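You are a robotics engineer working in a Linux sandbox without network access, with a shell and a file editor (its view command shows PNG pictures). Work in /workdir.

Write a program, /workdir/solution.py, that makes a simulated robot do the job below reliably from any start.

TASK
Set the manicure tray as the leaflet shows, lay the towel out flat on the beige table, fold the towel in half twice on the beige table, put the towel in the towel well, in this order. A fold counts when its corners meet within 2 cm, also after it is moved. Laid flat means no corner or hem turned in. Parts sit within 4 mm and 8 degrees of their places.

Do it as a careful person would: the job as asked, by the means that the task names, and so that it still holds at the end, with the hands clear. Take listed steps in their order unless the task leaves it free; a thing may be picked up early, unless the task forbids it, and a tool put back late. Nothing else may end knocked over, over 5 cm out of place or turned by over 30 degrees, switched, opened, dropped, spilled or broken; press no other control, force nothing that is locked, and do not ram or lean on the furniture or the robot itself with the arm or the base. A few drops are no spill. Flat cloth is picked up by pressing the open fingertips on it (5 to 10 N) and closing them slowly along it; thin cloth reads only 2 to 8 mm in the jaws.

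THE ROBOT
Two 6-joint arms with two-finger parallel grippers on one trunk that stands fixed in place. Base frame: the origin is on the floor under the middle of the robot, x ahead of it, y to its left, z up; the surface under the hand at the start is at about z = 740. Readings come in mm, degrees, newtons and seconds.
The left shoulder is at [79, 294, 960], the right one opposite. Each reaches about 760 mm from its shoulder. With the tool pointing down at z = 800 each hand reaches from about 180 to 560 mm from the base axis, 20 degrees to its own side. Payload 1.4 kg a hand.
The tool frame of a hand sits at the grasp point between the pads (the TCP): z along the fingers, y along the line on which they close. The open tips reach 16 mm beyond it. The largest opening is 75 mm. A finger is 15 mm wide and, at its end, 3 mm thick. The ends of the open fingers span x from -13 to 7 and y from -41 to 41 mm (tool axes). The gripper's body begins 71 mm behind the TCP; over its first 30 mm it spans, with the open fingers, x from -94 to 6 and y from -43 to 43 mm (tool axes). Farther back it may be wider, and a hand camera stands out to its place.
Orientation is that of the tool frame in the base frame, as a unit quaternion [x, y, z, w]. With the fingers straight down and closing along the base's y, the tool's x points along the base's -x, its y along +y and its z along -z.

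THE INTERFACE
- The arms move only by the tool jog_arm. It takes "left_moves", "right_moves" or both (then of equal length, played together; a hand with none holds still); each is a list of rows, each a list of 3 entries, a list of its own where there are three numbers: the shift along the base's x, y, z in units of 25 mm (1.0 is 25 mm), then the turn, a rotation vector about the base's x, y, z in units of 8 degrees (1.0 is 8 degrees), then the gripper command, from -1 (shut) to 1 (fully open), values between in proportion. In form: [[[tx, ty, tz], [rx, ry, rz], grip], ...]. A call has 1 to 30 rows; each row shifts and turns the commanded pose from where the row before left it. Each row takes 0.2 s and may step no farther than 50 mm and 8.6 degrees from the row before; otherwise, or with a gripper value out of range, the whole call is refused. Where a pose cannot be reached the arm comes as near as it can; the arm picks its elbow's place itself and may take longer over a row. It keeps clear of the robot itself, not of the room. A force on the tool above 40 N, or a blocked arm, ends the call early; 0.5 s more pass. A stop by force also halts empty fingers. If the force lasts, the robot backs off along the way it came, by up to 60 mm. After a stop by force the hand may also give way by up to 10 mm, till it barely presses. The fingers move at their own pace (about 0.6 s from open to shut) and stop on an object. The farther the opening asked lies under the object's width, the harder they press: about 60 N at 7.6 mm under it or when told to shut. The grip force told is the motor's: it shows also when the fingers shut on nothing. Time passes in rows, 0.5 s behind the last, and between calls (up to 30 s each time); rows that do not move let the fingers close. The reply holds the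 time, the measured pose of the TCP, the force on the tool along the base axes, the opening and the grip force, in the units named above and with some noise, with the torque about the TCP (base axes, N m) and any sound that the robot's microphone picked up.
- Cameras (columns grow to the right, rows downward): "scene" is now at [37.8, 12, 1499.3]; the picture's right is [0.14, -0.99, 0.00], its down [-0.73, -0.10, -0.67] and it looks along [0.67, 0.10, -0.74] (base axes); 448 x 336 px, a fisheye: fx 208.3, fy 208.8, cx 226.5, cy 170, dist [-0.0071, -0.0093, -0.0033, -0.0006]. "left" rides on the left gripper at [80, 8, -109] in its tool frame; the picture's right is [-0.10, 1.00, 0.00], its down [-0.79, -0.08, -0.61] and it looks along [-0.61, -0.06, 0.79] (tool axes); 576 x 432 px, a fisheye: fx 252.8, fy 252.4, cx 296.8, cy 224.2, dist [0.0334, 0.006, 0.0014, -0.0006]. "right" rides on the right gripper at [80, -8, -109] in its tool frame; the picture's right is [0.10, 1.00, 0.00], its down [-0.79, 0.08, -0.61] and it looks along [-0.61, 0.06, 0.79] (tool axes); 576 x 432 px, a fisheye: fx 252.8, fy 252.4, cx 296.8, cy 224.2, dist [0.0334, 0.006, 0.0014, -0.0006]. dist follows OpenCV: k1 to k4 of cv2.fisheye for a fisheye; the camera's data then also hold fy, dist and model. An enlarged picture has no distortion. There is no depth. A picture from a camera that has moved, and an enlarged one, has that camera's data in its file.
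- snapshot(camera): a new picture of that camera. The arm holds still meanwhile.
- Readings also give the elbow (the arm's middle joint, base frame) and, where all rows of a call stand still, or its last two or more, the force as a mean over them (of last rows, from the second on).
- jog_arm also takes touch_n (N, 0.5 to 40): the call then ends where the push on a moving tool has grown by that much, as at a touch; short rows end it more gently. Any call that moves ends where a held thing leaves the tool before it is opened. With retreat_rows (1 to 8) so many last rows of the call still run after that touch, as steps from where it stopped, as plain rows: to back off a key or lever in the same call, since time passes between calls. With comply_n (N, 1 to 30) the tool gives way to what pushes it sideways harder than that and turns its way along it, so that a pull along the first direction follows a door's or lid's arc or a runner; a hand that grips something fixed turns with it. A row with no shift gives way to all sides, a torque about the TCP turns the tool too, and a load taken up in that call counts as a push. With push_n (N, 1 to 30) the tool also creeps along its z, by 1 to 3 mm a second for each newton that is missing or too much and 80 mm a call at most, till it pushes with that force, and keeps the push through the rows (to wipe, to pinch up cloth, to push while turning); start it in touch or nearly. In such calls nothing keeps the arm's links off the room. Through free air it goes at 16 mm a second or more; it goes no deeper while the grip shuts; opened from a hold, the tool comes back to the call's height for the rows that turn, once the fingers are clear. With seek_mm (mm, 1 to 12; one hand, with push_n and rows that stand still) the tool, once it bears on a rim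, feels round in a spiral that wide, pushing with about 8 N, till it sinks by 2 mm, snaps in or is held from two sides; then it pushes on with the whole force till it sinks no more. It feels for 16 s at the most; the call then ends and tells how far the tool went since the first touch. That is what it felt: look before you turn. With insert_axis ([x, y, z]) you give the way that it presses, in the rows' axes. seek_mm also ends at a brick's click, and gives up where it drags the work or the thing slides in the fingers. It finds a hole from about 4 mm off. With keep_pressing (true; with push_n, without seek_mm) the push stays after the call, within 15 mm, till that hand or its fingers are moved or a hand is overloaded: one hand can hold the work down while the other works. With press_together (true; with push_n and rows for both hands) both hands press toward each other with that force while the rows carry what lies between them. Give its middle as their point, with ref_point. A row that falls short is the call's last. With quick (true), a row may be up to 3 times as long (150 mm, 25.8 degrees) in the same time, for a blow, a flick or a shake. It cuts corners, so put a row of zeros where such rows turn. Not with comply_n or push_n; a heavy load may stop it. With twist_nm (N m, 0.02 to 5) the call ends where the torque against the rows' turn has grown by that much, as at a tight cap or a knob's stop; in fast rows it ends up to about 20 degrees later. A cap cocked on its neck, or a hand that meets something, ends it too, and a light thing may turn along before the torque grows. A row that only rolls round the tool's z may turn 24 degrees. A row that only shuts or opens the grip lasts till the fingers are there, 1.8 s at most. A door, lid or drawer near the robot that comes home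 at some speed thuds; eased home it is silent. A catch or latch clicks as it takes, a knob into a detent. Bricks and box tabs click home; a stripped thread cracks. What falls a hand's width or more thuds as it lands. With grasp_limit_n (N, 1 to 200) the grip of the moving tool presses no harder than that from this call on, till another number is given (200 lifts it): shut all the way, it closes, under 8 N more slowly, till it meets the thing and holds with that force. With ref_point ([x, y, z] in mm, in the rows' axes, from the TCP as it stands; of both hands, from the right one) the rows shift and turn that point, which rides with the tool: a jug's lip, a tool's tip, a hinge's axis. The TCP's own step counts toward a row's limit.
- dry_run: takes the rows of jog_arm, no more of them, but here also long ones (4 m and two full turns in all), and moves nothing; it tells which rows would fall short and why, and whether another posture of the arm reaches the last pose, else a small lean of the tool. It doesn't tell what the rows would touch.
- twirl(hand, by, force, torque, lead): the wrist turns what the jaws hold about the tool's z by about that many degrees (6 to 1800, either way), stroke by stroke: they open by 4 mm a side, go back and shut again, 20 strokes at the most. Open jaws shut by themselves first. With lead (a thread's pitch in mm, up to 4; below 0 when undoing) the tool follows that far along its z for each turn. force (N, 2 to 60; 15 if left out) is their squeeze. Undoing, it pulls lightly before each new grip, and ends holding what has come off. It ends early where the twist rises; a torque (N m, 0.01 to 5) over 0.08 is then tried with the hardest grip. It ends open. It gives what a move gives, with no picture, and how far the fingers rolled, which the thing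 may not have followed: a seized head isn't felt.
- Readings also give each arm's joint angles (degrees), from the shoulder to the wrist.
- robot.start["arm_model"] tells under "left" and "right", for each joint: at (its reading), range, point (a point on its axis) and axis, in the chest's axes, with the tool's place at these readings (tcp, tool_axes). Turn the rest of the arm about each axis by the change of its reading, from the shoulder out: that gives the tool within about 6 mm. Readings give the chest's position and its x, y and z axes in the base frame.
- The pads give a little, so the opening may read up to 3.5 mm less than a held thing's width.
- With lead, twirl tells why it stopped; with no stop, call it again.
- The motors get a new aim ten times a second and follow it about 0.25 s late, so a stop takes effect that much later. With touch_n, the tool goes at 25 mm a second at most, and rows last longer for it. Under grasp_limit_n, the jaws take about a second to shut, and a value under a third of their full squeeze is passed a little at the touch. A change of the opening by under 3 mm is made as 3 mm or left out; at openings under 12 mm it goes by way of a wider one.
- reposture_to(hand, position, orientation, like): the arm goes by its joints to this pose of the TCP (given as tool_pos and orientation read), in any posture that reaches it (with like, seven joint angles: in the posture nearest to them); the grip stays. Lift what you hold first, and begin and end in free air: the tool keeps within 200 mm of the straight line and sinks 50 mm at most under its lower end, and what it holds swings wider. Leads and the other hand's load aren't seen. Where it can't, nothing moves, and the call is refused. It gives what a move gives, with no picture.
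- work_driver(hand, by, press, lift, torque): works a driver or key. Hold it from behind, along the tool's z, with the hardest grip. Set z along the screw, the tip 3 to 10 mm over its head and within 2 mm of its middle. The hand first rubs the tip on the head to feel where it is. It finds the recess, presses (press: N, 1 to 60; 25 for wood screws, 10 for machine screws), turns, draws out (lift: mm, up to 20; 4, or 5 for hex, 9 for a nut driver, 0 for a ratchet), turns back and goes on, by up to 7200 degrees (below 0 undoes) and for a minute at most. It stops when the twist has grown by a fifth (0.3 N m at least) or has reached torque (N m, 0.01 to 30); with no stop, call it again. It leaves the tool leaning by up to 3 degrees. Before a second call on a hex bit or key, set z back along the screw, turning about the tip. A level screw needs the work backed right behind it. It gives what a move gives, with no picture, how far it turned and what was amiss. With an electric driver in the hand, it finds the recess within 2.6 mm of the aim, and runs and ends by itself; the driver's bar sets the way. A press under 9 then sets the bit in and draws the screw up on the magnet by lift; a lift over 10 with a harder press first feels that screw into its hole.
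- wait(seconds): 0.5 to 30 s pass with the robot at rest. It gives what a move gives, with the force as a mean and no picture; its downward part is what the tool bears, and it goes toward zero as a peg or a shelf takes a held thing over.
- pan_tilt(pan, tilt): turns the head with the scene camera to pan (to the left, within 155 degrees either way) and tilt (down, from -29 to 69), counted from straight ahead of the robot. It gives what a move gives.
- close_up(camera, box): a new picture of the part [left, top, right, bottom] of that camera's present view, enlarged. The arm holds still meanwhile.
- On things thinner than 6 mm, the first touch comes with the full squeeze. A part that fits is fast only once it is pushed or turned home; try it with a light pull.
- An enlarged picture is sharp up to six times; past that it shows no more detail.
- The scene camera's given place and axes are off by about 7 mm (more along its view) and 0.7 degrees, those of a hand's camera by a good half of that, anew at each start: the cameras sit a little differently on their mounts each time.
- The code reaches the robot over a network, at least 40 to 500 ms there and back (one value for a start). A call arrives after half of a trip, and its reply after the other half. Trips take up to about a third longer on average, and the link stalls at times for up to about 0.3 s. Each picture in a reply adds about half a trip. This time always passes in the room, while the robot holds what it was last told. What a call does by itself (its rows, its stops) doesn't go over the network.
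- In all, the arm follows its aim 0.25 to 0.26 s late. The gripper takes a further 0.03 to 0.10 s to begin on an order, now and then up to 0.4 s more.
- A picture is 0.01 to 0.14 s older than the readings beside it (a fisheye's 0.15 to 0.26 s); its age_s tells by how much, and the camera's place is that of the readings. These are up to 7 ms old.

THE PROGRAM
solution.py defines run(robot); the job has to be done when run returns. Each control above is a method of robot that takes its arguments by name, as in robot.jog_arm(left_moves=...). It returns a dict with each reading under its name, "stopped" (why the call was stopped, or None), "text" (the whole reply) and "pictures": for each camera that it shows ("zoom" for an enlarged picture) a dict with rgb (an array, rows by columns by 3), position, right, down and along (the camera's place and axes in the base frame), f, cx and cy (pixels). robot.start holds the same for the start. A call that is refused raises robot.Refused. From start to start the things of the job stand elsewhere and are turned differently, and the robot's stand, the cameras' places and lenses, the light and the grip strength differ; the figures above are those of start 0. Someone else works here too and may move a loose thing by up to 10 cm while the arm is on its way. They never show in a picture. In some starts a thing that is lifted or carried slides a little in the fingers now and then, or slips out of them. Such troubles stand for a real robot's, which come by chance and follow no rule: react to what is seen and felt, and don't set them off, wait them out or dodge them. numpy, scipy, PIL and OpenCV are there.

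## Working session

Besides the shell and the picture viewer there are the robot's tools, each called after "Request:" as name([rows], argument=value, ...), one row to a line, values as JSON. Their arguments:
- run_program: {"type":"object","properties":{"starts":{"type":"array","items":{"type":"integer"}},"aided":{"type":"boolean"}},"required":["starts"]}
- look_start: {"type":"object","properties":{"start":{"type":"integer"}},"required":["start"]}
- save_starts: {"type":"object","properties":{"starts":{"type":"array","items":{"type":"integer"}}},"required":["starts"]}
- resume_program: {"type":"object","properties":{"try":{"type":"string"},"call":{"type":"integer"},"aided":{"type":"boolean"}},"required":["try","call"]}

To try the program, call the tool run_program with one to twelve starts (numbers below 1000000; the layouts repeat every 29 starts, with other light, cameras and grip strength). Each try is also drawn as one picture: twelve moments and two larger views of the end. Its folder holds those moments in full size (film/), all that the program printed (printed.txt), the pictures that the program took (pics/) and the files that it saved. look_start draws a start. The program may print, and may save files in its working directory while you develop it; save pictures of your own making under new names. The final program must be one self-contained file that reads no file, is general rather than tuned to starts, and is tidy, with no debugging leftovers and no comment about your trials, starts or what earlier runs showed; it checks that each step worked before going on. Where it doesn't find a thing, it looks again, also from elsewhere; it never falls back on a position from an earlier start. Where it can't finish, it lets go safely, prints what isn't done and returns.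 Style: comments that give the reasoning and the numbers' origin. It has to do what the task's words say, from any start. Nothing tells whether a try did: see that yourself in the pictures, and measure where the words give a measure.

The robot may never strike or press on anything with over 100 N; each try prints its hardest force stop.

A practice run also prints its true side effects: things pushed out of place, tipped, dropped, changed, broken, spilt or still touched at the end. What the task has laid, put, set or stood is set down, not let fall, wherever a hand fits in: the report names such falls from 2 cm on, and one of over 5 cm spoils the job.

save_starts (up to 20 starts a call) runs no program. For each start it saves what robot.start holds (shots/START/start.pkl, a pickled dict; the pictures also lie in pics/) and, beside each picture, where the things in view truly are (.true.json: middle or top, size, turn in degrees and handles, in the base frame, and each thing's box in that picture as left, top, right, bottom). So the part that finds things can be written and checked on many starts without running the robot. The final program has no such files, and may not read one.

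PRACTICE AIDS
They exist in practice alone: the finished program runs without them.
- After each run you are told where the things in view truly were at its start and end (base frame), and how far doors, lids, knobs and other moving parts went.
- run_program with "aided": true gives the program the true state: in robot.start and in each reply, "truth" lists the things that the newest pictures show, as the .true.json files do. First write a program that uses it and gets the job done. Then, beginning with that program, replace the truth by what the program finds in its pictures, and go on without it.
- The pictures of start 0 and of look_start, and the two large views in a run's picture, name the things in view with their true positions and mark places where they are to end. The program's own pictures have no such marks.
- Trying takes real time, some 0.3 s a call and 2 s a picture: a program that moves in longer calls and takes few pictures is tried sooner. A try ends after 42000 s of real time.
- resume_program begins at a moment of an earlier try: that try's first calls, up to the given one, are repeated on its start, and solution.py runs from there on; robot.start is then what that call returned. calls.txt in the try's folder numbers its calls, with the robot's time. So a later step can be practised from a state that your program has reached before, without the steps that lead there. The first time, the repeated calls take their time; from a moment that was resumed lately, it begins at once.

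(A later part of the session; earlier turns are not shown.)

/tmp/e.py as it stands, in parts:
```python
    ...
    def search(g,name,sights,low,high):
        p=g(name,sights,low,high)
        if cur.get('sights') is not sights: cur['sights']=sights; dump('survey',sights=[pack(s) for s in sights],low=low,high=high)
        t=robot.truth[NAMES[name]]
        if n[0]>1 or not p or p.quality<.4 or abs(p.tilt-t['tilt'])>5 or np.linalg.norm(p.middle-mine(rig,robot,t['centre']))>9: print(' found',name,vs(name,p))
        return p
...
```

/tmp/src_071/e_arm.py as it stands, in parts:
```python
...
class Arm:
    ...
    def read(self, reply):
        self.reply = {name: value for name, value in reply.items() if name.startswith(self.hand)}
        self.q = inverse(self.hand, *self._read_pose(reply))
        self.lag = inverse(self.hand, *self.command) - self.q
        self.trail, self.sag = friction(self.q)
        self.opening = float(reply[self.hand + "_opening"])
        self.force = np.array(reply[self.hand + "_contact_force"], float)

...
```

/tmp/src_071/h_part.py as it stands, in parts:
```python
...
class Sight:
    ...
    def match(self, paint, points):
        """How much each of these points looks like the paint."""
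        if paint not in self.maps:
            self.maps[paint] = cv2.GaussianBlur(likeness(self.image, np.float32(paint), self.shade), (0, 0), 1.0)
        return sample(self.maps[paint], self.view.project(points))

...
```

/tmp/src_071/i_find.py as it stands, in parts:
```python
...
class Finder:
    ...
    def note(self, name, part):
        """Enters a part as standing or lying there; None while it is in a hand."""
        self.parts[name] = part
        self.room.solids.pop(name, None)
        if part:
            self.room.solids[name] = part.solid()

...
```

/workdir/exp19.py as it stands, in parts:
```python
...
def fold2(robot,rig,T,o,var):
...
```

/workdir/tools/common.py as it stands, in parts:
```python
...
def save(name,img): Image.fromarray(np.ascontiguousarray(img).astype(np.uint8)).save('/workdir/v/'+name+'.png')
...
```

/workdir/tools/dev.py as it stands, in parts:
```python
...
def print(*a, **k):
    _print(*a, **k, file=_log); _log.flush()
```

View /workdir/v/m.png

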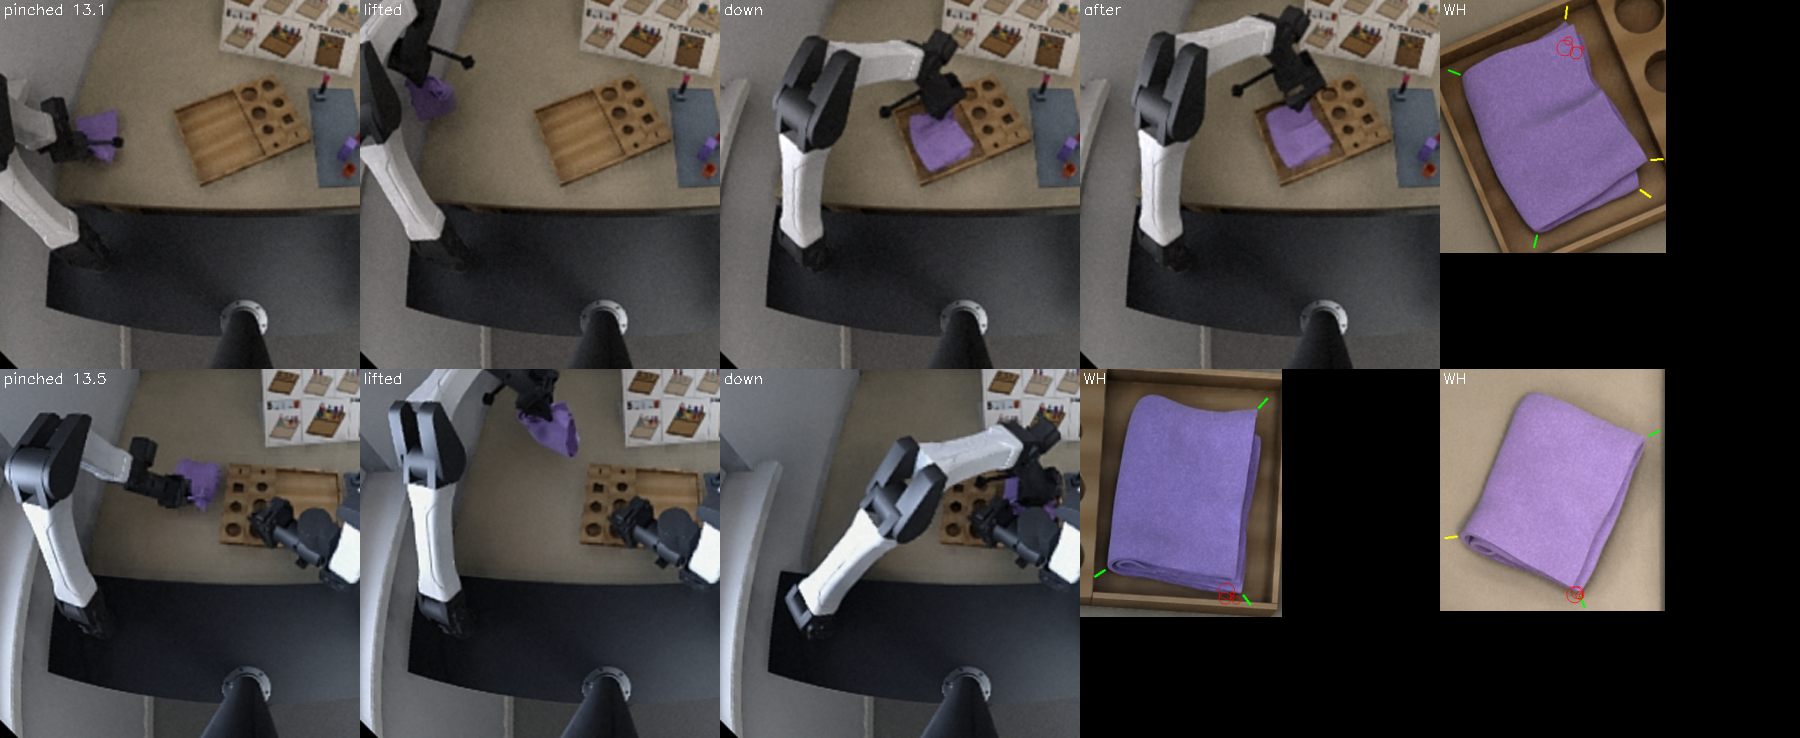

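```bash
cd /workdir && cat > tools/deltas.py <<'E'
import sys,re,glob,pickle,cv2,numpy as np
from scipy.spatial.distance import pdist
def frame(pts,c):
    mid,sz,turn=cv2.minAreaRect(pts.astype(np.float32)); u=np.array([np.cos(np.radians(turn)),np.sin(np.radians(turn))]); v=np.array([-u[1],u[0]])
    if sz[0]<sz[1]: u,v=v,u
    r=np.array(mid)-c[:,:2].mean(0); return np.c_[u*np.sign(r@u),-v*np.sign(r@v)]
D=[]
for d in sorted(sum((glob.glob('/workdir/runs/%s_*'%b) for b in sys.argv[1:]),[])):
    L=open(d+'/log.txt').read().split('\n'); k=0; prev=None; note=''
    for l in L:
        if 'L 4.7' in l: note=re.search(r'tilt.*',l).group(0)
        if l.startswith('  let') and note and 'miss' not in note: note+=' '+l.split("'")[1][2:]
        m=re.match(r'(\w+) call \d+ t \d+ \[\[',l)
        if not m: continue
        k+=1
        try: t=pickle.load(open(d+'/t%02d.pkl'%k,'rb'))
        except Exception: continue
        if m.group(1)=='put_in_well' and prev and prev[0]=='second_fold' and note:
            a,b=prev[1][3],t[3]; o=np.argsort(a[:,2]); A,B=frame(prev[1][2],a),frame(t[2],b)
            x,y=(a[o[1:]]-a[o[0]])[:,:2]@A,(b[o[1:]]-b[o[0]])[:,:2]@B; D.append(y-x)
            adj=np.linalg.norm((b-np.roll(b,1,0))[:,:2],axis=1).max()
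            print(d[14:].replace('_start',':').ljust(8),str(x.round().astype(int).tolist()).replace(' ','').ljust(26),str((y-x).round().astype(int).tolist()).replace(' ','').ljust(30),'%2.0f>%2.0f/%2.0f'%(pdist(a[:,:2]).max(),pdist(b[:,:2]).max(),adj),'turn %4.0f'%np.degrees(np.arctan2(B[1,0],B[0,0])),note.replace(', ',','))
        prev=m.group(1),t; note=''
D=np.array(D); print('median',np.median(D,0).round(1).tolist(),'mad',(1.48*np.median(abs(D-np.median(D,0)),0)).round(1).tolist())
E
python tools/deltas.py 06[0-9] 070 078
```

```text
060:118  [[3,9],[3,9],[16,-8]]      [[0,1],[-8,-1],[-14,2]]        21>16/15 turn  -13 tilt 10 -> 13.3 miss [6,-2,2] slant 22 yaw 2
060:119  [[2,8],[-3,6],[1,-8]]      [[5,0],[-2,2],[0,1]]           16>17/17 turn   94 tilt 0 -> 12.6 miss [0,7,-1] slant 11 yaw 3
060:121  [[1,2],[1,4],[-1,-15]]     [[0,-2],[2,2],[-1,-2]]         19>23/23 turn  -26 tilt 10 -> 13.6 miss [6,-6,4] slant 5 yaw 1
060:123  [[6,10],[-4,3],[1,2]]      [[1,4],[1,0],[-1,-2]]          12>16/16 turn   31 tilt 10 -> 13.3 miss [4,4,-2] slant 1 yaw -1
060:125  [[-1,8],[-3,6],[0,-8]]     [[7,2],[-4,-1],[-4,-3]]        16>24/17 turn   11 tilt 0 -> 13.0 miss [5,2,-3] slant 1 yaw -0
060:127  [[2,11],[1,10],[9,1]]      [[5,0],[-3,-3],[-8,-4]]        12>15/13 turn   -7 tilt 10 -> 13.9 miss [4,-1,-3] slant 1 yaw -0
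060:128  [[-1,1],[-1,14],[-2,-6]]   [[2,0],[-3,-4],[-1,-4]]        20>21/21 turn  -43 tilt 10 -> 13.3 miss [4,-4,-2] slant 1 yaw -0
060:130  [[2,9],[0,9],[7,-3]]       [[4,2],[-8,-1],[-7,-2]]        14>17/15 turn   90 tilt 10 -> 13.4 miss [2,4,1] slant 1 yaw -3
060:137  [[-2,-2],[0,20],[-1,5]]    [[3,4],[5,2],[-1,3]]           22>23/21 turn   -6 tilt 0 -> 14.5 miss [4,0,-4] slant 1 yaw -0
060:141  [[2,13],[0,7],[16,2]]      [[1,1],[-13,-1],[-15,0]]       18>18/18 turn  -11 tilt 10 -> 12.7 miss [-2,0,-5] slant 30 yaw -4
060:143  [[0,5],[-4,3],[-1,-10]]    [[5,4],[7,5],[4,1]]            15>17/16 turn   -8 tilt 10 -> 14.1 miss [4,-1,-3] slant 0 yaw -1
061:0    [[5,7],[-3,20],[2,9]]      [[1,-2],[-1,-4],[0,-6]]        21>17/16 turn   95 tilt 0 -> 13.1 miss [-2,2,1] slant 0 yaw -2
061:1    [[7,14],[1,7],[16,3]]      [[-7,-3],[-13,-3],[-14,-4]]    16>14/14 turn   84 tilt 0 -> 11.7 miss [-2,3,1] slant 1 yaw -1
061:12   [[5,5],[-1,9],[6,-6]]      [[0,-1],[-6,-4],[-8,-7]]       17>19/19 turn  -42 tilt 10 -> 12.4 miss [4,-5,-3] slant 2 yaw -0
061:16   [[6,15],[4,18],[21,8]]     [[3,1],[-1,0],[-1,1]]          23>22/22 turn  102 tilt 10 -> 13.7 miss [0,6,1] slant 1 yaw -2
061:19   [[2,2],[3,14],[4,-3]]      [[0,5],[1,1],[-3,-3]]          17>21/21 turn   82 tilt 0 -> 12.7 miss [-1,1,2] slant 0 yaw -2
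061:21   [[-5,-2],[2,19],[9,1]]     [[2,1],[4,5],[-5,0]]           22>26/26 turn   -5 tilt 0 -> 11.8 miss [5,-1,-3] slant 1 yaw -1
061:26   [[-1,-3],[-3,7],[0,-12]]   [[0,7],[1,4],[-4,-5]]          19>28/28 turn  100 tilt 0 -> 12.9 miss [-2,2,3] slant 0 yaw -2
061:4    [[2,5],[-1,7],[2,-7]]      [[1,2],[-2,3],[-6,-1]]         14>18/18 turn    3 tilt 10 -> 13.2 miss [1,2,-5] slant 15 yaw -0
061:5    [[1,5],[-2,19],[-1,5]]     [[-6,-1],[-11,-5],[-16,-5]]    19>18/17 turn  -27 tilt 0 -> 13.7 miss [5,-3,-2] slant 1 yaw 0
068:0    [[4,12],[-8,5],[-1,3]]     [[1,3],[6,4],[2,1]]            14>16/16 turn   89 tilt 0 -> 12.4 miss [-2,3,1] slant 0 yaw -2
068:10   [[1,10],[-7,5],[-1,3]]     [[4,3],[2,1],[-2,-4]]          10>16/14 turn  110 tilt 0 -> 12.7 miss [1,9,-2] slant 10 yaw -1
068:14   [[8,9],[5,11],[6,2]]       [[-1,-1],[-2,1],[0,0]]         12>12/11 turn   90 tilt 10 -> 11.9 miss [1,5,0] slant 1 yaw -2
068:3    [[5,9],[-4,14],[1,5]]      [[3,3],[1,5],[1,4]]            14>19/15 turn   94 tilt 0 -> 14.3 miss [-1,7,-2] slant 11 yaw 2
068:5    [[10,13],[4,18],[13,14]]   [[-6,3],[-11,1],[-16,-2]]      20>21/16 turn  -26 tilt 0 -> 10.8 miss [4,-3,-4] slant 1 yaw -0
068:8    [[8,9],[5,12],[3,1]]       [[-1,2],[0,6],[-1,0]]          13>18/17 turn   95 tilt 0 -> 10.5 miss [1,11,-3] slant 10 yaw -0
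069:147  [[8,5],[4,12],[6,-3]]      [[-6,-2],[-12,-5],[-10,0]]     15>11/11 turn  -14 tilt 10 -> 13.9 miss [8,-2,3] slant 22 yaw 2
069:149  [[4,9],[-2,16],[4,4]]      [[2,1],[-5,-1],[-9,-3]]        16>16/13 turn    5 tilt 10 -> 13.1 miss [1,2,-4] slant 15 yaw -0
069:150  [[8,10],[-1,3],[0,-4]]     [[-12,4],[-14,0],[-17,-1]]     16>22/17 turn  -22 tilt 0 -> 10.4 miss [10,-5,0] slant 2 yaw 0
069:152  [[2,8],[0,15],[3,10]]      [[0,1],[5,0],[2,-4]]           15>16/ 9 turn   30 tilt 10 -> 13.3 miss [1,2,-4] slant 1 yaw -0
069:154  [[3,9],[5,11],[2,-3]]      [[3,0],[2,2],[0,2]]            14>15/15 turn   12 tilt 10 -> 14.4 miss [5,-1,-4] slant 1 yaw -0
069:158  [[0,5],[1,9],[-1,-4]]      [[3,5],[-2,3],[-1,0]]          13>16/16 turn   -3 tilt 0 -> 12.4 miss [7,-4,3] slant 11 yaw -1
069:160  [[3,11],[-4,4],[1,-3]]     [[4,2],[-2,4],[-4,-1]]         14>20/15 turn   82 tilt 0 -> 12.5 miss [-3,7,-5] slant 9 yaw -1
069:166  [[0,5],[2,11],[1,-6]]      [[5,5],[-2,3],[-2,4]]          17>16/16 turn   -3 tilt 0 -> 12.9 miss [6,0,-3] slant 1 yaw 0
069:168  [[3,9],[-2,7],[0,-1]]      [[5,8],[7,5],[4,-5]]           11>23/19 turn   89 tilt 0 -> 13.2 miss [0,18,7] slant 32 yaw -4
070:1    [[5,12],[-1,10],[4,-1]]    [[-2,-2],[-6,-4],[-6,-5]]      13>17/13 turn   88 tilt 0 -> 9.9 miss [-1,5,0] slant 0 yaw -2
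070:11   [[-1,9],[-7,6],[-3,-3]]    [[4,2],[0,0],[-4,-3]]          13>21/12 turn  -11 tilt 0 -> 14.4 miss [8,12,6] slant 2 yaw -0
070:13   [[5,15],[-8,4],[2,3]]      [[-1,-2],[-8,-2],[-3,1]]       16>21/21 turn   -9 tilt 0 -> 14.1 miss [9,10,12] slant 3 yaw -1
070:16   [[6,13],[2,13],[6,2]]      [[-7,-7],[-9,-8],[-11,-9]]     14>14/13 turn  100 tilt 0 -> 11.0 miss [-3,4,2] slant 1 yaw -2
070:28   [[0,6],[4,16],[2,0]]       [[4,2],[6,2],[6,3]]            17>21/16 turn  112 tilt 10 -> 13.1 miss [2,14,12] slant 1 yaw -0
070:4    [[1,7],[-5,6],[9,1]]       [[-1,4],[-5,-5],[-15,-1]]      15>14/14 turn    2 tilt 10 -> 11.2 miss [5,3,-3] slant 16 yaw -0
070:7    [[1,11],[-4,7],[7,2]]      [[4,1],[-4,-1],[-5,0]]         12>14/14 turn   23 tilt 0 -> 13.8 miss [2,16,6] slant 0 yaw -1
070:9    [[6,11],[-2,7],[5,1]]      [[-4,1],[-5,4],[-8,4]]         12>13/12 turn   11 tilt 0 -> 9.0 miss [6,0,-3] slant 1 yaw -0
078:1    [[2,10],[3,11],[2,2]]      [[5,-1],[4,3],[5,1]]           11>16/11 turn   90 tilt 0 -> 14.1 miss [-1,2,0] slant 0 yaw -1
078:10   [[2,6],[2,9],[2,-6]]       [[11,10],[11,12],[11,14]]      15>24/21 turn  103 tilt 20 -> 11.3 miss [-3,10,0] slant 8 yaw -3
078:13   [[5,13],[-8,6],[2,-1]]     [[-3,-7],[-7,-6],[-10,-8]]     14>18/17 turn -174 tilt 30 -> 13.7 miss [-1,4,0] slant 1 yaw 1
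078:18   [[1,6],[-2,8],[-1,-6]]     [[-1,3],[-15,1],[-15,-1]]      14>22/17 turn   78 tilt 20 -> 12.8 miss [0,2,2] slant 0 yaw -2
078:2    [[7,5],[2,7],[4,-9]]       [[0,4],[0,2],[-3,-1]]          16>19/19 turn -176 tilt 30 -> 10.7 miss [1,2,1] slant 1 yaw 1
078:27   [[4,12],[4,19],[10,12]]    [[2,0],[3,-1],[-3,-7]]         19>20/14 turn  171 tilt 20 -> 13.7 miss [-4,1,1] slant 1 yaw 1
078:5    [[10,15],[-5,-2],[6,-1]]   [[-2,5],[-4,9],[-5,12]]        23>22/22 turn  158 tilt 30 -> 15.0 miss [-10,5,0] slant 3 yaw 2
median [[1.0, 1.6], [-2.1, 0.7], [-3.2, -1.0]] mad [[3.5, 2.7], [5.7, 3.4], [4.6, 3.5]]
```

```bash
cd /workdir && cat > tools/fold2.py <<'E'
import sys,re,glob,pickle,cv2,numpy as np
from scipy.spatial.distance import pdist
rows=[]
for d in sorted(sum((glob.glob('/workdir/runs/%s_*'%b) for b in sys.argv[1:]),[])):
    L=open(d+'/log.txt').read().split('\n'); prev=None; pin=let=None
    for l in L:
        m=re.match(r' pinch left \[ *([\d.]+) +([-\d.]+) *\] L 2 .*tilt (\d+) -> ([\d.]+)',l)
        if m: pin=list(map(float,m.groups()))
        if l.startswith('  let'): let=l
        m=re.match(r'(\w+) call \d+ t \d+ (\[\[.*?\]\])',l)
        if not m: continue
        c=np.array(eval(m.group(2)),float)+.5
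        if m.group(1)=='second_fold' and prev and prev[0]=='first_fold' and pin and let and pdist(c[:,:2]).max()<45:
            a=prev[1]; o=np.argsort(np.linalg.norm(a[:,:2]-pin[:2],axis=1)); mv,st=o[:2],o[2:]
            l1,l2=st[np.argsort(a[st,2])]; l4=[k for k in mv if (k-l1)%2][0]; l3=[k for k in mv if k!=l4][0]
            v=a[l1,:2]-a[l4,:2]; v/=np.linalg.norm(v); u=np.array([v[1],-v[0]]); u*=np.sign(u[0]); A=np.c_[u,v]
            g=re.search(r"miss (\[.*?\]) slant (\d+).*?\] (\[\[.*?\]\]) (\[\[.*\]\])",let); hand=np.array(eval(g.group(3))[0]); b=np.array(eval(g.group(4)),float)
            P=lambda x:(np.array(x)[...,:2]-a[l1,:2])@A
            pa,pc,pb=P(a),P(c),P(b); mm=(pc[l3]+pc[l4]-pc[l1]-pc[l2])/2
            depth=P(pin[:2])-(pa[l3]+pa[l4])/2; stay=(pa[l1]+pa[l2])/2
            aim=P(hand)-stay+depth*[-1,1]; drag=(pb[l1]+pb[l2])/2-stay; drag2=(pc[l1]+pc[l2]-pb[l1]-pb[l2])/2
            rows.append((-np.sign(v[1]),*mm,*aim,*drag,*drag2,depth[1],pa[l2,1],pa[l3,1]-pa[l4,1],pin[2],pin[3],float(g.group(2)),pc[l2,1]-pc[l1,1]+pc[l3,1]-pc[l4,1],pdist(c[:,:2]).max()))
            if not __import__('os').environ.get('Q'): print(d[14:].replace('_start',':').ljust(8),' '.join('%4.0f'%x for x in rows[-1]))
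        prev=m.group(1),c; pin=let=None
R=np.array(rows); N='side mu mv aimu aimv dragu dragv d2u d2v depth a b tilt grip slant a+b gap'.split(); print('        ',' '.join('%4s'%n[:4] for n in N))
for s in (1,-1): r=R[R[:,0]==s]; print('n',len(r),'mean',r.mean(0).round(1),'\n   std',r.std(0).round(1))
np.save('/tmp/fold2.npy',R)
for t in (1,2): print(N[t],{n:round(np.corrcoef(R[:,t],R[:,k])[0,1],2) for k,n in enumerate(N)})
E
python tools/fold2.py 068 069 070 075 076 078 079 | sed 's/np.float64//g'
```

```text
068:0      -1   -1   -0   -7   -9   -3   -6   -0   -0   36   11   14    0    8    0   25   15
068:0      -1   -6   -2   -3  -11   -0   -5   -0    1   35   11   15    0    8    1   13   14
068:10     -1   -3   -2   -9  -12   -1   -9   -1    0   36   10   12   10    8    0   17   11
068:10     -1   -5   -1   -3  -12   -2   -5    0    0   37    9   15    0    8    0   12   10
068:14     -1    2    2   -2  -10   -3  -10    0    0   35   10   15    0    8    0   18   12
068:2      -1   10    7   -4  -17   -2   -4   -0    0   34   13   17    0    8    0   21   24
068:23      1   -2    0   -3  -11   -0   -5   -2   -0   32   11   19    0    8    1   13   10
068:26      1    0    4   -5   -8   -2   -8   -2   -0   36    9   15    0    8    1   15   12
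068:3      -1   -5    5   -6  -14   -3   -8   -0   -0   34   10   16    0    6    1   17   14
068:5       1    4   10   -8  -16   -2  -10   -2   -1   34   12   17   10    7    0   17   19
068:8      -1    0    2   -2  -10   -1   -5   -2   -1   38   10   13    0    9    0   20   13
068:9      -1    4   10   -2   -9   -3   -7   -1   -0   39    8   12    0    9   11   22   21
069:147    -1    1    2   -4  -17   -3   -9   -1   -0   35    6   14    0    8    0   20   15
069:149    -1   -1    5   -6  -13   -3  -10   -1    0   37    9   15    0    8    0   21   16
069:150     1   -5   -6   -4  -19   -1   -6   -1   -1   33    9   16   10    8    0   16   16
069:152    -1   -0    9   -2   -8   -3  -11   -1    1   39    6   13   10    8    4   13   15
069:154    -1    2   -1   -1  -15   -2   -8   -2    1   37    8   16    0    9    0   22   13
069:158    -1    0    0   -1  -10   -3   -8   -0   -0   40    6   11    0    9    0   18   13
069:160    -1   -3   -5   -6  -16   -1   -6   -3   -0   35   11   18    0    8    0   18   14
069:166     1    2    0   -0  -17   -2   -7   -0   -1   37    5   11   10    7    0   22   17
069:168     1   -2   -2   -1  -14   -1   -6   -1   -1   35    9   17    0    8    1   17   11
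070:1      -1   -1   -1   -7  -14   -2   -7   -1    1   36   14   16    0    8    0   23   13
070:11      1   -4   -3   -6  -16   -1   -5   -2   -1   36    9   14    0    8    0   20   13
070:13     -1   -5   -4   -8  -18   -1   -7   -1    1   33   14   21    0    8    1   16   16
070:15     -1    1   -3   -1  -15   -2   -7   -0   -1   38   10   16    0    9    0   22   14
070:16     -1    1    1   -4  -13   -3   -8   -0    0   36   13   15    0    8    0   24   14
070:23      1    0   -4   -3  -14   -2   -5   -2   -0   34    8   15    0    7    0   12   10
070:28     -1    3    5   -1   -9   -1   -7   -1   -0   40    7    8    0    9    0   22   17
070:4      -1    1    0   -2  -16   -0   -5   -1   -0   34    8   19    0    8    9   12   15
070:6      -1    1   10   -5   -8   -2   -8   -0   -0   40    7   12    0    7    1   21   20
070:7      -1    1   -1   -5  -16   -2   -9   -0   -0   34   11   15   10    8    4   17   12
070:9      -1   -2   -1   -6  -16   -1   -7   -0    0   35   11   18    0    7   11   17   13
078:1      -1    2    1   -2  -13   -3   -9   -1   -0   37   11   14    0    7    0   19   11
078:10     -1    1   -2   -3  -14   -2   -8   -1    0   37    7   10   10    8    0   21   15
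078:13     -1   -5   -4   -8  -18   -1   -5   -0   -0   33   13   17    0    8   11   20   14
078:13     -1   -0    2   -3  -14   -4  -10    0    0   37    9   15    0    6   11   15   12
078:18     -1   -2   -2   -5   -6   -3   -6   -0   -0   42    6   12    0    9    1   20   14
078:2      -1   -1   -3   -5  -15   -2   -8   -1    0   37    5   12    0    8    1   21   16
078:23      1    0    1   -4  -18   -1   -5   -2   -1   31   10   18    0    7    1   19   11
078:25     -1   19   15   -2  -12   -1   -7   -0    0   38    8   12   49    6    6   26   33
078:27     -1    5    9   -3  -14   -2   -9   -1   -0   36   12   16   30    7   10   19   19
078:5       1   -5   -9  -11  -26   -4   -3    0    0   31   12   23    0    8    1   14   23
078:9      -1    5    4   -6  -19   -2   -7   -0    0   33   14   19    0    6   11   24   19
         side   mu   mv aimu aimv drag drag  d2u  d2v dept    a    b tilt grip slan  a+b  gap
n 10 mean [  1.   -1.2  -0.7  -4.4 -15.8  -1.5  -5.9  -1.4  -0.4  34.    9.3  16.6
   3.    7.6   0.5  16.5  14.4] 
   std [0.  2.8 5.1 3.  4.8 0.9 2.  0.7 0.4 2.  1.9 3.  4.6 0.5 0.5 2.9 4.3]
n 33 mean [ -1.    0.6   1.7  -4.1 -13.1  -2.1  -7.5  -0.7  -0.   36.4   9.5  14.7
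   3.6   7.8   2.8  19.3  15.4] 
   std [ 0.   4.6  4.7  2.3  3.2  0.9  1.7  0.6  0.4  2.2  2.5  2.8 10.   0.8
  4.2  3.6  4.3]
mu {'side': (-0.18), 'mu': (1.0), 'mv': (0.72), 'aimu': (0.37), 'aimv': (0.13), 'dragu': (-0.06), 'dragv': (-0.19), 'd2u': (0.01), 'd2v': (-0.06), 'depth': (0.22), 'a': (-0.09), 'b': (-0.26), 'tilt': (0.63), 'grip': (-0.28), 'slant': (0.22), 'a+b': (0.5), 'gap': (0.68)}
mv {'side': (-0.2), 'mu': (0.72), 'mv': (1.0), 'aimu': (0.26), 'aimv': (0.45), 'dragu': (-0.15), 'dragv': (-0.43), 'd2u': (0.01), 'd2v': (-0.02), 'depth': (0.32), 'a': (-0.1), 'b': (-0.33), 'tilt': (0.49), 'grip': (-0.34), 'slant': (0.26), 'a+b': (0.3), 'gap': (0.53)}
```

```bash
cd /workdir && python - <<'E'
import numpy as np
R=np.load('/tmp/fold2.npy'); N='side mu mv aimu aimv dragu dragv d2u d2v depth a b tilt grip slant a+b gap'.split(); R=R[R[:,12]<20]; c=lambda n:R[:,N.index(n)]
def reg(t,*cols):
    X=np.c_[np.ones(len(R)),np.array([c(n) for n in cols]).T]; w=np.linalg.lstsq(X,c(t),rcond=None)[0]; r=c(t)-X@w
    print(t,dict(zip(('1',)+cols,w.round(2).tolist())),'res %.1f of %.1f'%(np.sqrt((r**2).sum()/(len(r)-len(w))),c(t).std()))
reg('mv','aimv'); reg('mv','aimv','dragv'); reg('mv','aimv','dragv','grip','b'); reg('mv','aimv','dragv','grip','a','b','side'); reg('mv','grip','a','b','side'); reg('mv','aimv','dragv','mu','aimu')
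reg('mu','aimu','mv'); reg('mu','aimu','dragu','aimv')
E
sed -n 1,269p src/g_rig.py
```

```text
mv {'1': 8.01, 'aimv': 0.54} res 3.9 of 4.3
mv {'1': 1.38, 'aimv': 0.42, 'dragv': -0.71} res 3.7 of 4.3
mv {'1': 23.6, 'aimv': 0.59, 'dragv': -0.41, 'grip': -2.17, 'b': -0.06} res 3.5 of 4.3
mv {'1': 23.27, 'aimv': 0.58, 'dragv': -0.41, 'grip': -2.14, 'a': 0.08, 'b': -0.1, 'side': -0.0} res 3.6 of 4.3
mv {'1': 25.92, 'grip': -2.13, 'a': 0.15, 'b': -0.68, 'side': -0.59} res 4.1 of 4.3
mv {'1': 3.53, 'aimv': 0.49, 'dragv': -0.39, 'mu': 0.83, 'aimu': -0.34} res 2.8 of 4.3
mu {'1': 0.63, 'aimu': 0.31, 'mv': 0.41} res 2.5 of 3.2
mu {'1': -0.65, 'aimu': 0.53, 'dragu': -0.78, 'aimv': -0.07} res 3.0 of 3.2


HEAD_POSE = dict(pan=0, tilt=60)                # puts the table in the middle of the fisheye's picture


def tray_pose(place):
    """Axes and origin of the tray from its x, y and turn."""
    return rz(place[2]), np.array([place[0], place[1], TABLE_Z])


def fit_tray(view, place, filled=(), search=0.0, near=False):
    R, p = tray_pose(place)
    fit = TrayFit(view, view.R.T @ R, view.R.T @ (p - view.p), filled)
    return (fit.search(search) if search else fit).refine(doubt=2.0 if near else 30.0)


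def tray_place(fit):
    """The x, y and turn of the tray that a fit stands for."""
    R, p = fit.view.R @ fit.R, fit.view.p + fit.view.R @ fit.t
    return np.array([p[0], p[1], math.degrees(math.atan2(R[1, 0], R[0, 0]))])


def commonest(pixels, like=None):
    """Log colour of the bare table: the commonest hue among these pixels, or that nearest to one known.

    The towel may show more of itself than the table does, so its purple (0.45 more blue than green) is passed over."""
    colours = log_colour(pixels)
    chroma = np.diff(colours)
    near = spatial.distance.cdist(chroma[::10], chroma) < 0.05
    likely = chroma[::10, 1] < 0.25 if like is None else np.linalg.norm(chroma[::10] - np.diff(like), axis=1) < 0.08
    return np.median(colours[near[(near.sum(1) * likely).argmax()]], 0)


class Plan:
    """A picture redrawn from straight above, true for things at height z."""

    def __init__(self, view, low, high, z, mm=1.0):
        self.low, self.mm = np.array(low, float), mm
        x, y = np.meshgrid(np.arange(low[0], high[0], mm), np.arange(low[1], high[1], mm))
        self.xy = np.dstack([x, y])
        px = view.project(np.dstack([x, y, np.full_like(x, z)]))
        self.seen = view.inside(px)
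        self.rgb = cv2.remap(view.rgb, px.astype(np.float32), None, cv2.INTER_LINEAR)

    def to_mm(self, px):
        return self.low + np.asarray(px, float) * self.mm

    def to_px(self, xy):
        return (np.asarray(xy, float)[..., :2] - self.low) / self.mm


class Rig:
    """Both arms and the head camera, brought to one frame by pictures of the tray."""

    def __init__(self, robot):
        self.robot = robot
        self.arms = {hand: Arm(robot, hand) for hand in SIDE}
        self.arms["left"].other, self.arms["right"].other = self.arms["right"], self.arms["left"]
        self.head_fix = np.zeros(3), np.eye(3)
        self.tray = self.wide = self.table = None
        self.room = Room(self.arms)
        self.front = self.side = None

    def rest_joints(self, hand):
        """Raised and drawn back, where the arm hides nothing from the head camera."""
        return np.array([0.0, -45.0, 5.0, -35.0, 0.0, 0.0])

    def _head_view(self, pic):
        view = View(pic)
        view.p, view.R = view.p + view.R @ self.head_fix[0], view.R @ self.head_fix[1]
        return view

    def overview(self):
        self.wide = self._head_view(self.robot.snapshot(camera="scene")["pictures"]["scene"])
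        return self.wide

    def close_view(self, points, border=4):
        box = box_around(self.wide, points, border, 74)
        return self._head_view(self.robot.close_up(camera="scene", box=box)["pictures"]["zoom"])

    def look_round(self, find):
        """What find() gives; if it fails, it is tried again with the head turned other ways."""
        try:
            return find()
        except Trouble:
            for pan, tilt in ((25, 50), (-25, 50)):
                self.robot.pan_tilt(pan=pan, tilt=tilt)
                try:
                    self.overview()
                    return find()
                except Trouble:
                    continue
                finally:
                    self.robot.pan_tilt(**HEAD_POSE)
                    self.overview()
            return find()

    def table_colour(self):
        plan = Plan(self.wide, (270, -600), (600, 400), TABLE_Z, 6.0)
        colour = commonest(plan.rgb[plan.seen], self.table)
        self.table = colour if self.table is None else self.table
        return colour

    def tray_corners(self, place=None):
        R, p = tray_pose(self.tray if place is None else place)
        return np.array([[a * TRAY_HALF[0], b * TRAY_HALF[1], TRAY_TOP]
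                         for a, b in ((-1, -1), (1, -1), (1, 1), (-1, 1))]) @ R.T + p

    def find_tray(self, filled=()):
        """Finds the tray anywhere on the table from the head; returns its fit."""
        self.overview()
        plan = Plan(self.wide, (150, -500), (800, 450), TABLE_Z + TRAY_TOP, 4.0)
        c = log_colour(plan.rgb) - self.table_colour()
        # Wood is 0.33 warmer than the table; everything else here is cooler or far redder.
        wood = (np.abs(warmth(c) - 0.42) < 0.25) & (np.abs(c[..., 0] - c[..., 1] - 0.15) < 0.2)
        wood = wood.astype(np.float32)
        grid = np.dstack(np.meshgrid(np.arange(-55, 56), np.arange(-55, 56))) * plan.mm
        best = -1e9
        for turn in range(0, 180, 3):
            beyond = (np.abs(grid @ rz(turn)[:2, :2]) - TRAY_HALF).max(2)
            score = cv2.filter2D(wood, -1, (beyond < 0) - 1.0 * ((beyond > 4) & (beyond < 24)))
            if score.max() > best:
                best = score.max()
                place = np.r_[plan.to_mm(np.unravel_index(score.argmax(), score.shape)[::-1]), turn]
        view = self.close_view(self.tray_corners(place))
        fits = [fit_tray(view, place + [0, 0, flip + d], filled).refine((14, 9, 6, 4, 3, 2, 2))
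                for flip in (0, 180) for d in (-3, 0, 3)]
        fit = max(fits, key=lambda f: f.count)
        if fit.share < 0.55 or fit.count < 180 - 11 * len(filled):
            raise Trouble("the tray is not in view")
        return fit

    def find_table(self):
        """Finds the table's front and left edges, and with them the wall and the window sill.

        The wall stands 15 mm behind the left edge; the sill juts out by 50 mm."""
        view = self.close_view(np.array([[150.0, 100.0, TABLE_Z], [150.0, 620.0, TABLE_Z], [750.0, 620.0, TABLE_Z]]))
        plan = Plan(view, (120, 120), (700, 660), TABLE_Z, 2.0)
        c = cv2.GaussianBlur(log_colour(plan.rgb), (0, 0), 0.8)
        x, y = plan.xy[0, :, 0], plan.xy[:, 0, 1]
        # The grey wall is about 0.25 cooler than the table.
        cooler = np.median(warmth(c[:-8, x > 300]) - warmth(c[8:, x > 300]), 1) * (y[4:-4] > 340)
        if cooler.max() < 0.08:
            raise Trouble("the table's edge is not in view")
        self.side = float(y[4:-4][cooler > 0.9 * cooler.max()].mean()) - 4
        # In front, the table's rim is the last step from dark to light; beyond it only shadows vary.
        light = c[y < self.side - 20].mean(2)
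        lighter = np.percentile(light[:, 6:] - light[:, :-6], 35, axis=0) * (x[3:-3] < 340)
        peaks = (lighter == ndimage.maximum_filter1d(lighter, 7)) & (lighter > min(0.15, 0.9 * lighter.max()))
        self.front = float(x[3:-3][peaks].max())
        self.room.solids["wall"] = upright_box([-600, self.side + 12, 0], [1500, self.side + 500, 2500])
        self.room.solids["sill"] = upright_box([-600, self.side - 38, 985], [self.front + 200, self.side + 500, 1035])

    def set_tray(self, place):
        self.tray = place
        R, p = tray_pose(place)
        self.room.solids["tray"] = Solid(p, R, np.r_[TRAY_HALF, TRAY_TOP])

    def survey_poses(self, hand):
        """Varied poses, well above everything, from which the hand camera sees the tray."""
        rng, side, found = np.random.default_rng(0), SIDE[hand], []
        for _ in range(900):
            p = np.array([rng.uniform(230, 480), self.tray[1] + side * rng.uniform(-40, 260), rng.uniform(915, 960)])
            heading = math.degrees(math.atan2(p[1] - 300 * side, p[0] - 60))
            R = tool_R(heading, rng.uniform(-15, 30), rng.uniform(-20, 20)) @ rz(rng.uniform(-90, 90))
            mount_p, mount_R = self.arms[hand].mount
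            eye = p + R @ mount_p
            seen = (self.tray_corners() - eye) @ R @ mount_R
            # In the camera's axes the gripper hides what lies below the picture's middle.
            across, down = np.degrees(np.arctan2(seen[:, :2], seen[:, 2:])).T
            if (joint_margin(inverse(hand, p, R)) > 6 and eye[2] > 960 and max(eye[1], p[1], (p - R @ TCP_FROM_WRIST)[1]) < 300 and np.abs(across).max() < 62
                    and down.min() > -52 and down.mean() < -8):
                found.append(inverse(hand, p, R))
        found = [q for q, gap in zip(found, self.room.gaps(self.arms[hand], found, 75.0) if found else ()) if gap > 35]
        if len(found) < 12:
            raise Trouble("the tray cannot be seen from the %s hand" % hand)
        found, chosen = np.array(found), [0]
        scaled = found / found.std(0)
        while len(chosen) < 12:
            chosen.append(int(np.linalg.norm(scaled[:, None] - scaled[chosen], axis=2).min(1).argmax()))
        tour, left = [self.arms[hand].joints()], [found[i] for i in chosen]
        while left:
            tour.append(left.pop(int(np.argmin([np.linalg.norm(q - tour[-1]) for q in left]))))
        return tour[1:]

    def _solve(self, samples):
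        """Least squares for the tray's place and both arms' corrections."""
        hands, n = list(SIDE), len(CORRECTION_START)

        def misfit(x):
            tray_R, tray_p = tray_pose(x[:3])
            out = [(x[:3] - self.tray) / [15.0, 15.0, 1.5]]
            fixes = {hand: x[3 + i * n:3 + (i + 1) * n] for i, hand in enumerate(hands)}
            feet = {hand: footing(hand, fixes[hand]) for hand in hands}
            out += [(fix - CORRECTION_START) / CORRECTION_SPREAD for fix in fixes.values()]
            for hand, q, lean, fit_R, fit_t in samples:
                p, R = forward(hand, corrected_joints(q, lean, fixes[hand]))
                foot_R, foot_t = feet[hand]
                p, R = foot_R @ p + foot_t, foot_R @ R
                mount_p, mount_R = self.arms[hand].camera_in_tool(fixes[hand])
                seen_R = tray_R @ fit_R.T @ mount_R.T
                seen_p = tray_p - tray_R @ fit_R.T @ fit_t - seen_R @ mount_p
                # One picture tells the tool's pose to about 0.6 mm and 0.12 degrees.
                turn = seen_R @ R.T
                out += [(p - seen_p) / 0.6, np.degrees((turn - turn.T)[[2, 0, 1], [1, 2, 0]] / 2) / 0.12]
            return np.concatenate(out)

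        start = np.concatenate([self.tray] + [self.arms[hand].fix for hand in hands])
        result = optimize.least_squares(misfit, start, loss="soft_l1", f_scale=2.0, max_nfev=25, x_scale="jac")
        self.tray = result.x[:3]
        for i, hand in enumerate(hands):
            self.arms[hand].set_fix(result.x[3 + i * n:3 + (i + 1) * n])

    def _fix_head(self, fit):
        """Shifts and turns the head camera on its mount so that it sees the tray where it is."""
        view = fit.view
        R, p = tray_pose(self.tray)
        given_R, given_t = view.R.T @ R, view.R.T @ (p - view.p)
        turn = rotvec(fit.R @ given_R.T)
        seen = np.r_[fit.t - rot(turn) @ given_t, turn]
        # The mount is off by about 7 mm and 0.7 degrees; edges err together, hence the 0.1.
        prior = np.diag([1 / 7.0 ** 2] * 3 + [1 / 0.012 ** 2] * 3)
        d = np.linalg.solve(0.1 * fit.info + prior, 0.1 * fit.info @ seen)
        shift, turn = -rot(d[3:]).T @ d[:3], rot(d[3:]).T
        self.head_fix = self.head_fix[0] + self.head_fix[1] @ shift, self.head_fix[1] @ turn

    def go_rest(self, hand):
        arm = self.arms[hand]
        if np.abs(arm.joints() - self.rest_joints(hand)).max() > 5:
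            self.room.travel(arm, self.rest_joints(hand), step=45.0)
            # The robot's record of the command creeps away from this one by some 0.03 mm a call.
            arm.resume(arm.reply)

    def rest_both(self):
        """The right arm goes first, as it may pen the left one in at the wall; else the other way round."""
        try:
            self.go_rest("right")
        except Trouble:
            self.go_rest("left")
            self.go_rest("right")
        self.go_rest("left")

    def calibrate(self):
        self.robot.pan_tilt(**HEAD_POSE)
        self.rest_both()
        for _ in range(3):
            before = self.tray = tray_place(self.look_round(self.find_tray))
            samples = []
            for hand, arm in self.arms.items():
                for q in self.survey_poses(hand):
                    try:
                        self.room.travel(arm, q)
                    except Trouble:
                        continue
                    arm.jaws(75, rows=2)
                    fit = fit_tray(arm.look(), before, search=7.0)
                    if fit.share > 0.65 and fit.count > 170:
                        samples.append((hand, arm.q, arm.lean, fit.R, fit.t))
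                self.go_rest(hand)
            fit = self.look_round(self.find_tray)
            moved = np.abs(wrap(tray_place(fit) - before)) > [3.0, 3.0, 0.7]
            enough = all(sum(s[0] == hand for s in samples) >= 6 for hand in SIDE)
            if enough and not moved.any():
                self._solve(samples)
                self._fix_head(fit)
                self.overview()
                self.set_tray(self.tray)
                return self.look_round(self.find_table)
        raise Trouble("the cameras could not be set against the tray")
```

```bash
cd /workdir && sed -n 1,140p src/f_room.py; grep STOP runs/078_start23/log.txt | cut -c140-330; grep -B3 STOP runs/078_start23/log.txt | cut -c1-150
```

```text
def hand_shape():
    """Spheres (x, y, z, radius; tool axes) over the shut gripper, and how each moves as it opens.

    A finger is a wedge: its back edge slants to x = -94 and it thickens from 3 to 33 mm."""
    spheres = []
    for z, back in ((16, -9), (8, -14), (-1, -21), (-10, -30), (-19, -40), (-28, -52), (-37, -70), (-46, -94), (-57, -94)):
        for x in np.linspace(back, 6, int((6 - back) / 13) + 2):
            spheres += [(x, side * y, z, 0, side) for y in (0, 3 + 0.4 * (16 - z)) for side in (-0.5, 0.5)]
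    spheres = [(x, 2 * y, z, r, side) for x, y, z, r, side in spheres]
    spheres += [(x, y, -73, 14, 0) for x in (-82, -56, -30, -6) for y in (-33, -11, 11, 33)]       # rail
    spheres += [(-44, 0, z, 31, 0) for z in (-100, -130, -160)] + [(-82, 0, -100, 18, 0)]          # motors
    spheres += [(x, 0, -124, 12, 0) for x in (10, 35, 60)] + [(88, y, -120, 17, 0) for y in (-8, 8)]  # camera
    return np.array(spheres, float)


HAND_SHAPE = hand_shape()
LOW_THINGS = ("board", "file holder", "pusher holder", "tray")


def arm_shapes(arm, joints, opening):
    """Spheres over the hand, what it carries and the links, for each set of joint angles.

    The centres come twice: where they truly are, and where the robot reads them to be."""
    own = np.vstack([HAND_SHAPE[:, :3] + HAND_SHAPE[:, 4:] * [0, opening, 0], arm.load[:, :3]])
    both = np.array([joints, np.subtract(joints, arm.fix[:6])])
    p, R, (shoulder, elbow, joint, wrist, outward) = forward(arm.hand, both, links=True)
    links = [wrist + 35 * outward, wrist + 62 * outward, joint, joint + 45 * outward, (shoulder + 2 * elbow) / 3]
    links += [elbow + t * (joint - elbow) for t in (0.0, 0.2, 0.4, 0.6, 0.8)]
    centres = np.concatenate([own @ np.swapaxes(R, -1, -2) + p[..., None, :], np.stack(links, -2)], -2)
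    centres[0] = centres[0] @ arm.foot[0].T + arm.foot[1]
    return centres, np.r_[HAND_SHAPE[:, 3], arm.load[:, 3], 36, 36, 44, 36, 44, 52, 48, 44, 42, 42]


def gaps_to(solids, centres, radii):
    gaps, middles = np.full(len(centres), 999.0), centres[:, :len(HAND_SHAPE)].mean(1)
    for solid in solids:
        # The whole hand lies within 170 mm of its middle; farther things can only meet the links.
        near = solid.distance(middles) < 230
        gaps = np.minimum(gaps, (solid.distance(centres[:, -10:]) - radii[-10:]).min(1))
        if near.any():
            gaps[near] = np.minimum(gaps[near], (solid.distance(centres[near]) - radii).min(1))
    return gaps


def gaps_between(shapes, other):
    """Gaps from many postures of one arm to one of the other, less 10 mm for their sway.

    The robot's self-check keeps a hand some 20 to 30 mm farther off the other arm's links."""
    def coarse(centres, radii):
        # Every fifth of the fingers' points will do for this.
        some = (radii > 0) | (np.arange(len(radii)) % 5 == 0)
        return centres[..., some, :], (radii + np.r_[np.zeros(len(radii) - 10), [16] * 5, [26] * 5])[some]

    (own, radii), (far, far_radii) = coarse(*shapes), coarse(*other)
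    apart = [(spatial.distance.cdist(a.reshape(-1, 3), b) - far_radii).min(1) for a, b in zip(own, far)]
    return (np.min(apart, 0).reshape(-1, len(radii)) - radii).min(1) - 10


def nearness(gaps):
    """Cost of coming near things; under 6 mm it outweighs all else."""
    return 0.04 * np.clip(25 - gaps, 0, None) ** 2 + 1000 * (gaps < 6)


def strain(arm, joints):
    """Cost of coming near the joints' limits."""
    return 0.15 * np.clip(10 - arm.margin(np.asarray(joints)), 0, None) ** 2


class Solid:
    """A box, or a cylinder about its own z, that the arms keep clear of."""

    def __init__(self, centre, R, half, cylinder=False):
        self.centre, self.R, self.half, self.cylinder = np.array(centre, float), R, np.array(half, float), cylinder

    def distance(self, points):
        d = np.abs((points - self.centre) @ self.R)
        if self.cylinder:
            d = np.stack([np.hypot(d[..., 0], d[..., 1]) - self.half[0], d[..., 2] - self.half[2]], -1)
        else:
            d = d - self.half
        return np.linalg.norm(np.maximum(d, 0), axis=-1) + np.minimum(d.max(-1), 0)


def upright_box(low, high):
    return Solid((np.array(low) + high) / 2, np.eye(3), (np.array(high) - low) / 2)


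class Room:
    """What stands around the arms, and ways between it."""

    def __init__(self, arms):
        self.arms = arms
        self.solids = {}
        self.caution = 0.0
        # The robot's own beam, mast and arm feet, as far as its self-check keeps an arm off them.
        self.body = [upright_box([-100, -440, 745], [163, 440, 856]), Solid([10, 0, 1200], np.eye(3), [63, 63, 400], True)]
        self.body += [Solid([60, 300 * side, 920], np.eye(3), [60, 60, 75], True) for side in SIDE.values()]

    @contextlib.contextmanager
    def careful(self, mm):
        """Meanwhile every gap counts as so much less; for ways that the self-check has refused."""
        self.caution = mm
        try:
            yield
        finally:
            self.caution = 0.0

    def floor(self, points, margin):
        """Height of the table, or of the low things on it, under these points; edges count margin mm wider."""
        height = np.full(points.shape[:-1], TABLE_Z)
        for name in LOW_THINGS:
            if name in self.solids:
                solid = self.solids[name]
                own = (points[..., :2] - solid.centre[:2]) @ solid.R[:2, :2]
                height[(np.abs(own) < solid.half[:2] + margin).all(-1)] = solid.centre[2] + solid.half[2]
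                if name == "tray":
                    height[(np.abs(own - WELL_CENTRE) < WELL_HALF - margin).all(-1)] = TABLE_Z + TRAY_FLOOR
        return height

    def other_arm(self, arm):
        centres, radii = arm_shapes(arm.other, [arm.other.joints()], arm.other.opening)
        return centres[:, 0], radii

    def gaps(self, arm, joints, opening, skip=()):
        """For each set of joint angles the least distance to anything, the other arm included."""
        gaps, shapes = self.gaps_to_things(arm, joints, opening, skip)
        return np.minimum(gaps, gaps_between(shapes, self.other_arm(arm)) - self.caution)

    def gaps_to_things(self, arm, joints, opening, skip=()):
        (centres, read), radii = shapes = arm_shapes(arm, joints, opening)
        # The fingertips have to work near the table, so there the gap counts from their
        # own level: it is only asked that the rest of the hand stays higher up.
        slack = np.zeros(len(radii))
        slack[:len(HAND_SHAPE)] = np.clip(HAND_SHAPE[:, 2] + 40, 0, 56) * 0.5
        slack[len(HAND_SHAPE):len(HAND_SHAPE) + len(arm.load)] = 30
        # The self-check goes by the joints' readings, not by their true angles.
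        return np.min([(centres[..., 2] - radii + slack).min(1) - TABLE_Z,
                       gaps_to([solid for name, solid in self.solids.items() if name not in skip], centres, radii) - self.caution / 3,
); the commanded p [('left', [-25.0, 26.0, 59.0, -118.0, -35.0, -62.0], {}), ('right', [-1.0, -45.0, 5.0, -35.0, 0.0, 0.0], {})]
); the commanded p [('left', [-27.0, 24.0, 62.0, -120.0, -34.0, -57.0], {}), ('right', [-0.0, -45.0, 5.0, -35.0, 0.0, 0.0], {})]
second_fold call 219 t 489 [[312, 29, 755], [314, 30, 746], [309, 40, 743], [311, 38, 764]] open 0.28 top 777.0 sides [ 9 11 21 12] area 243 rect [184
   GAPS [ 2. 11.  9. 11.  9.  3.] [[3, -11], [5, -10], [0, 0], [2, -2]] [755 746 743 764]
  judge fold 2 14.2 aim 7.4 True
  STOP the arm stopped: stopped in row 19 (left hand): the force on the tool passed its limit at 50 N (the readings are from after the stop); the comm
--
put_in_well call 236 t 515 [[298, 28, 754], [300, 27, 746], [297, 39, 743], [296, 38, 764]] open 0.28 top 777.0 sides [ 8 12 21 14] area 243 rect [183
   GAPS [ 2. 11. 10. 12. 12.  1.] [[1, -11], [3, -12], [0, 0], [-1, -1]] [754 746 743 764]
  judge fold 2 14.3 aim 7.4 True
  STOP the arm stopped: stopped in row 16 (left hand): the force on the tool passed its limit at 41 N (the readings are from after the stop); the comm
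```

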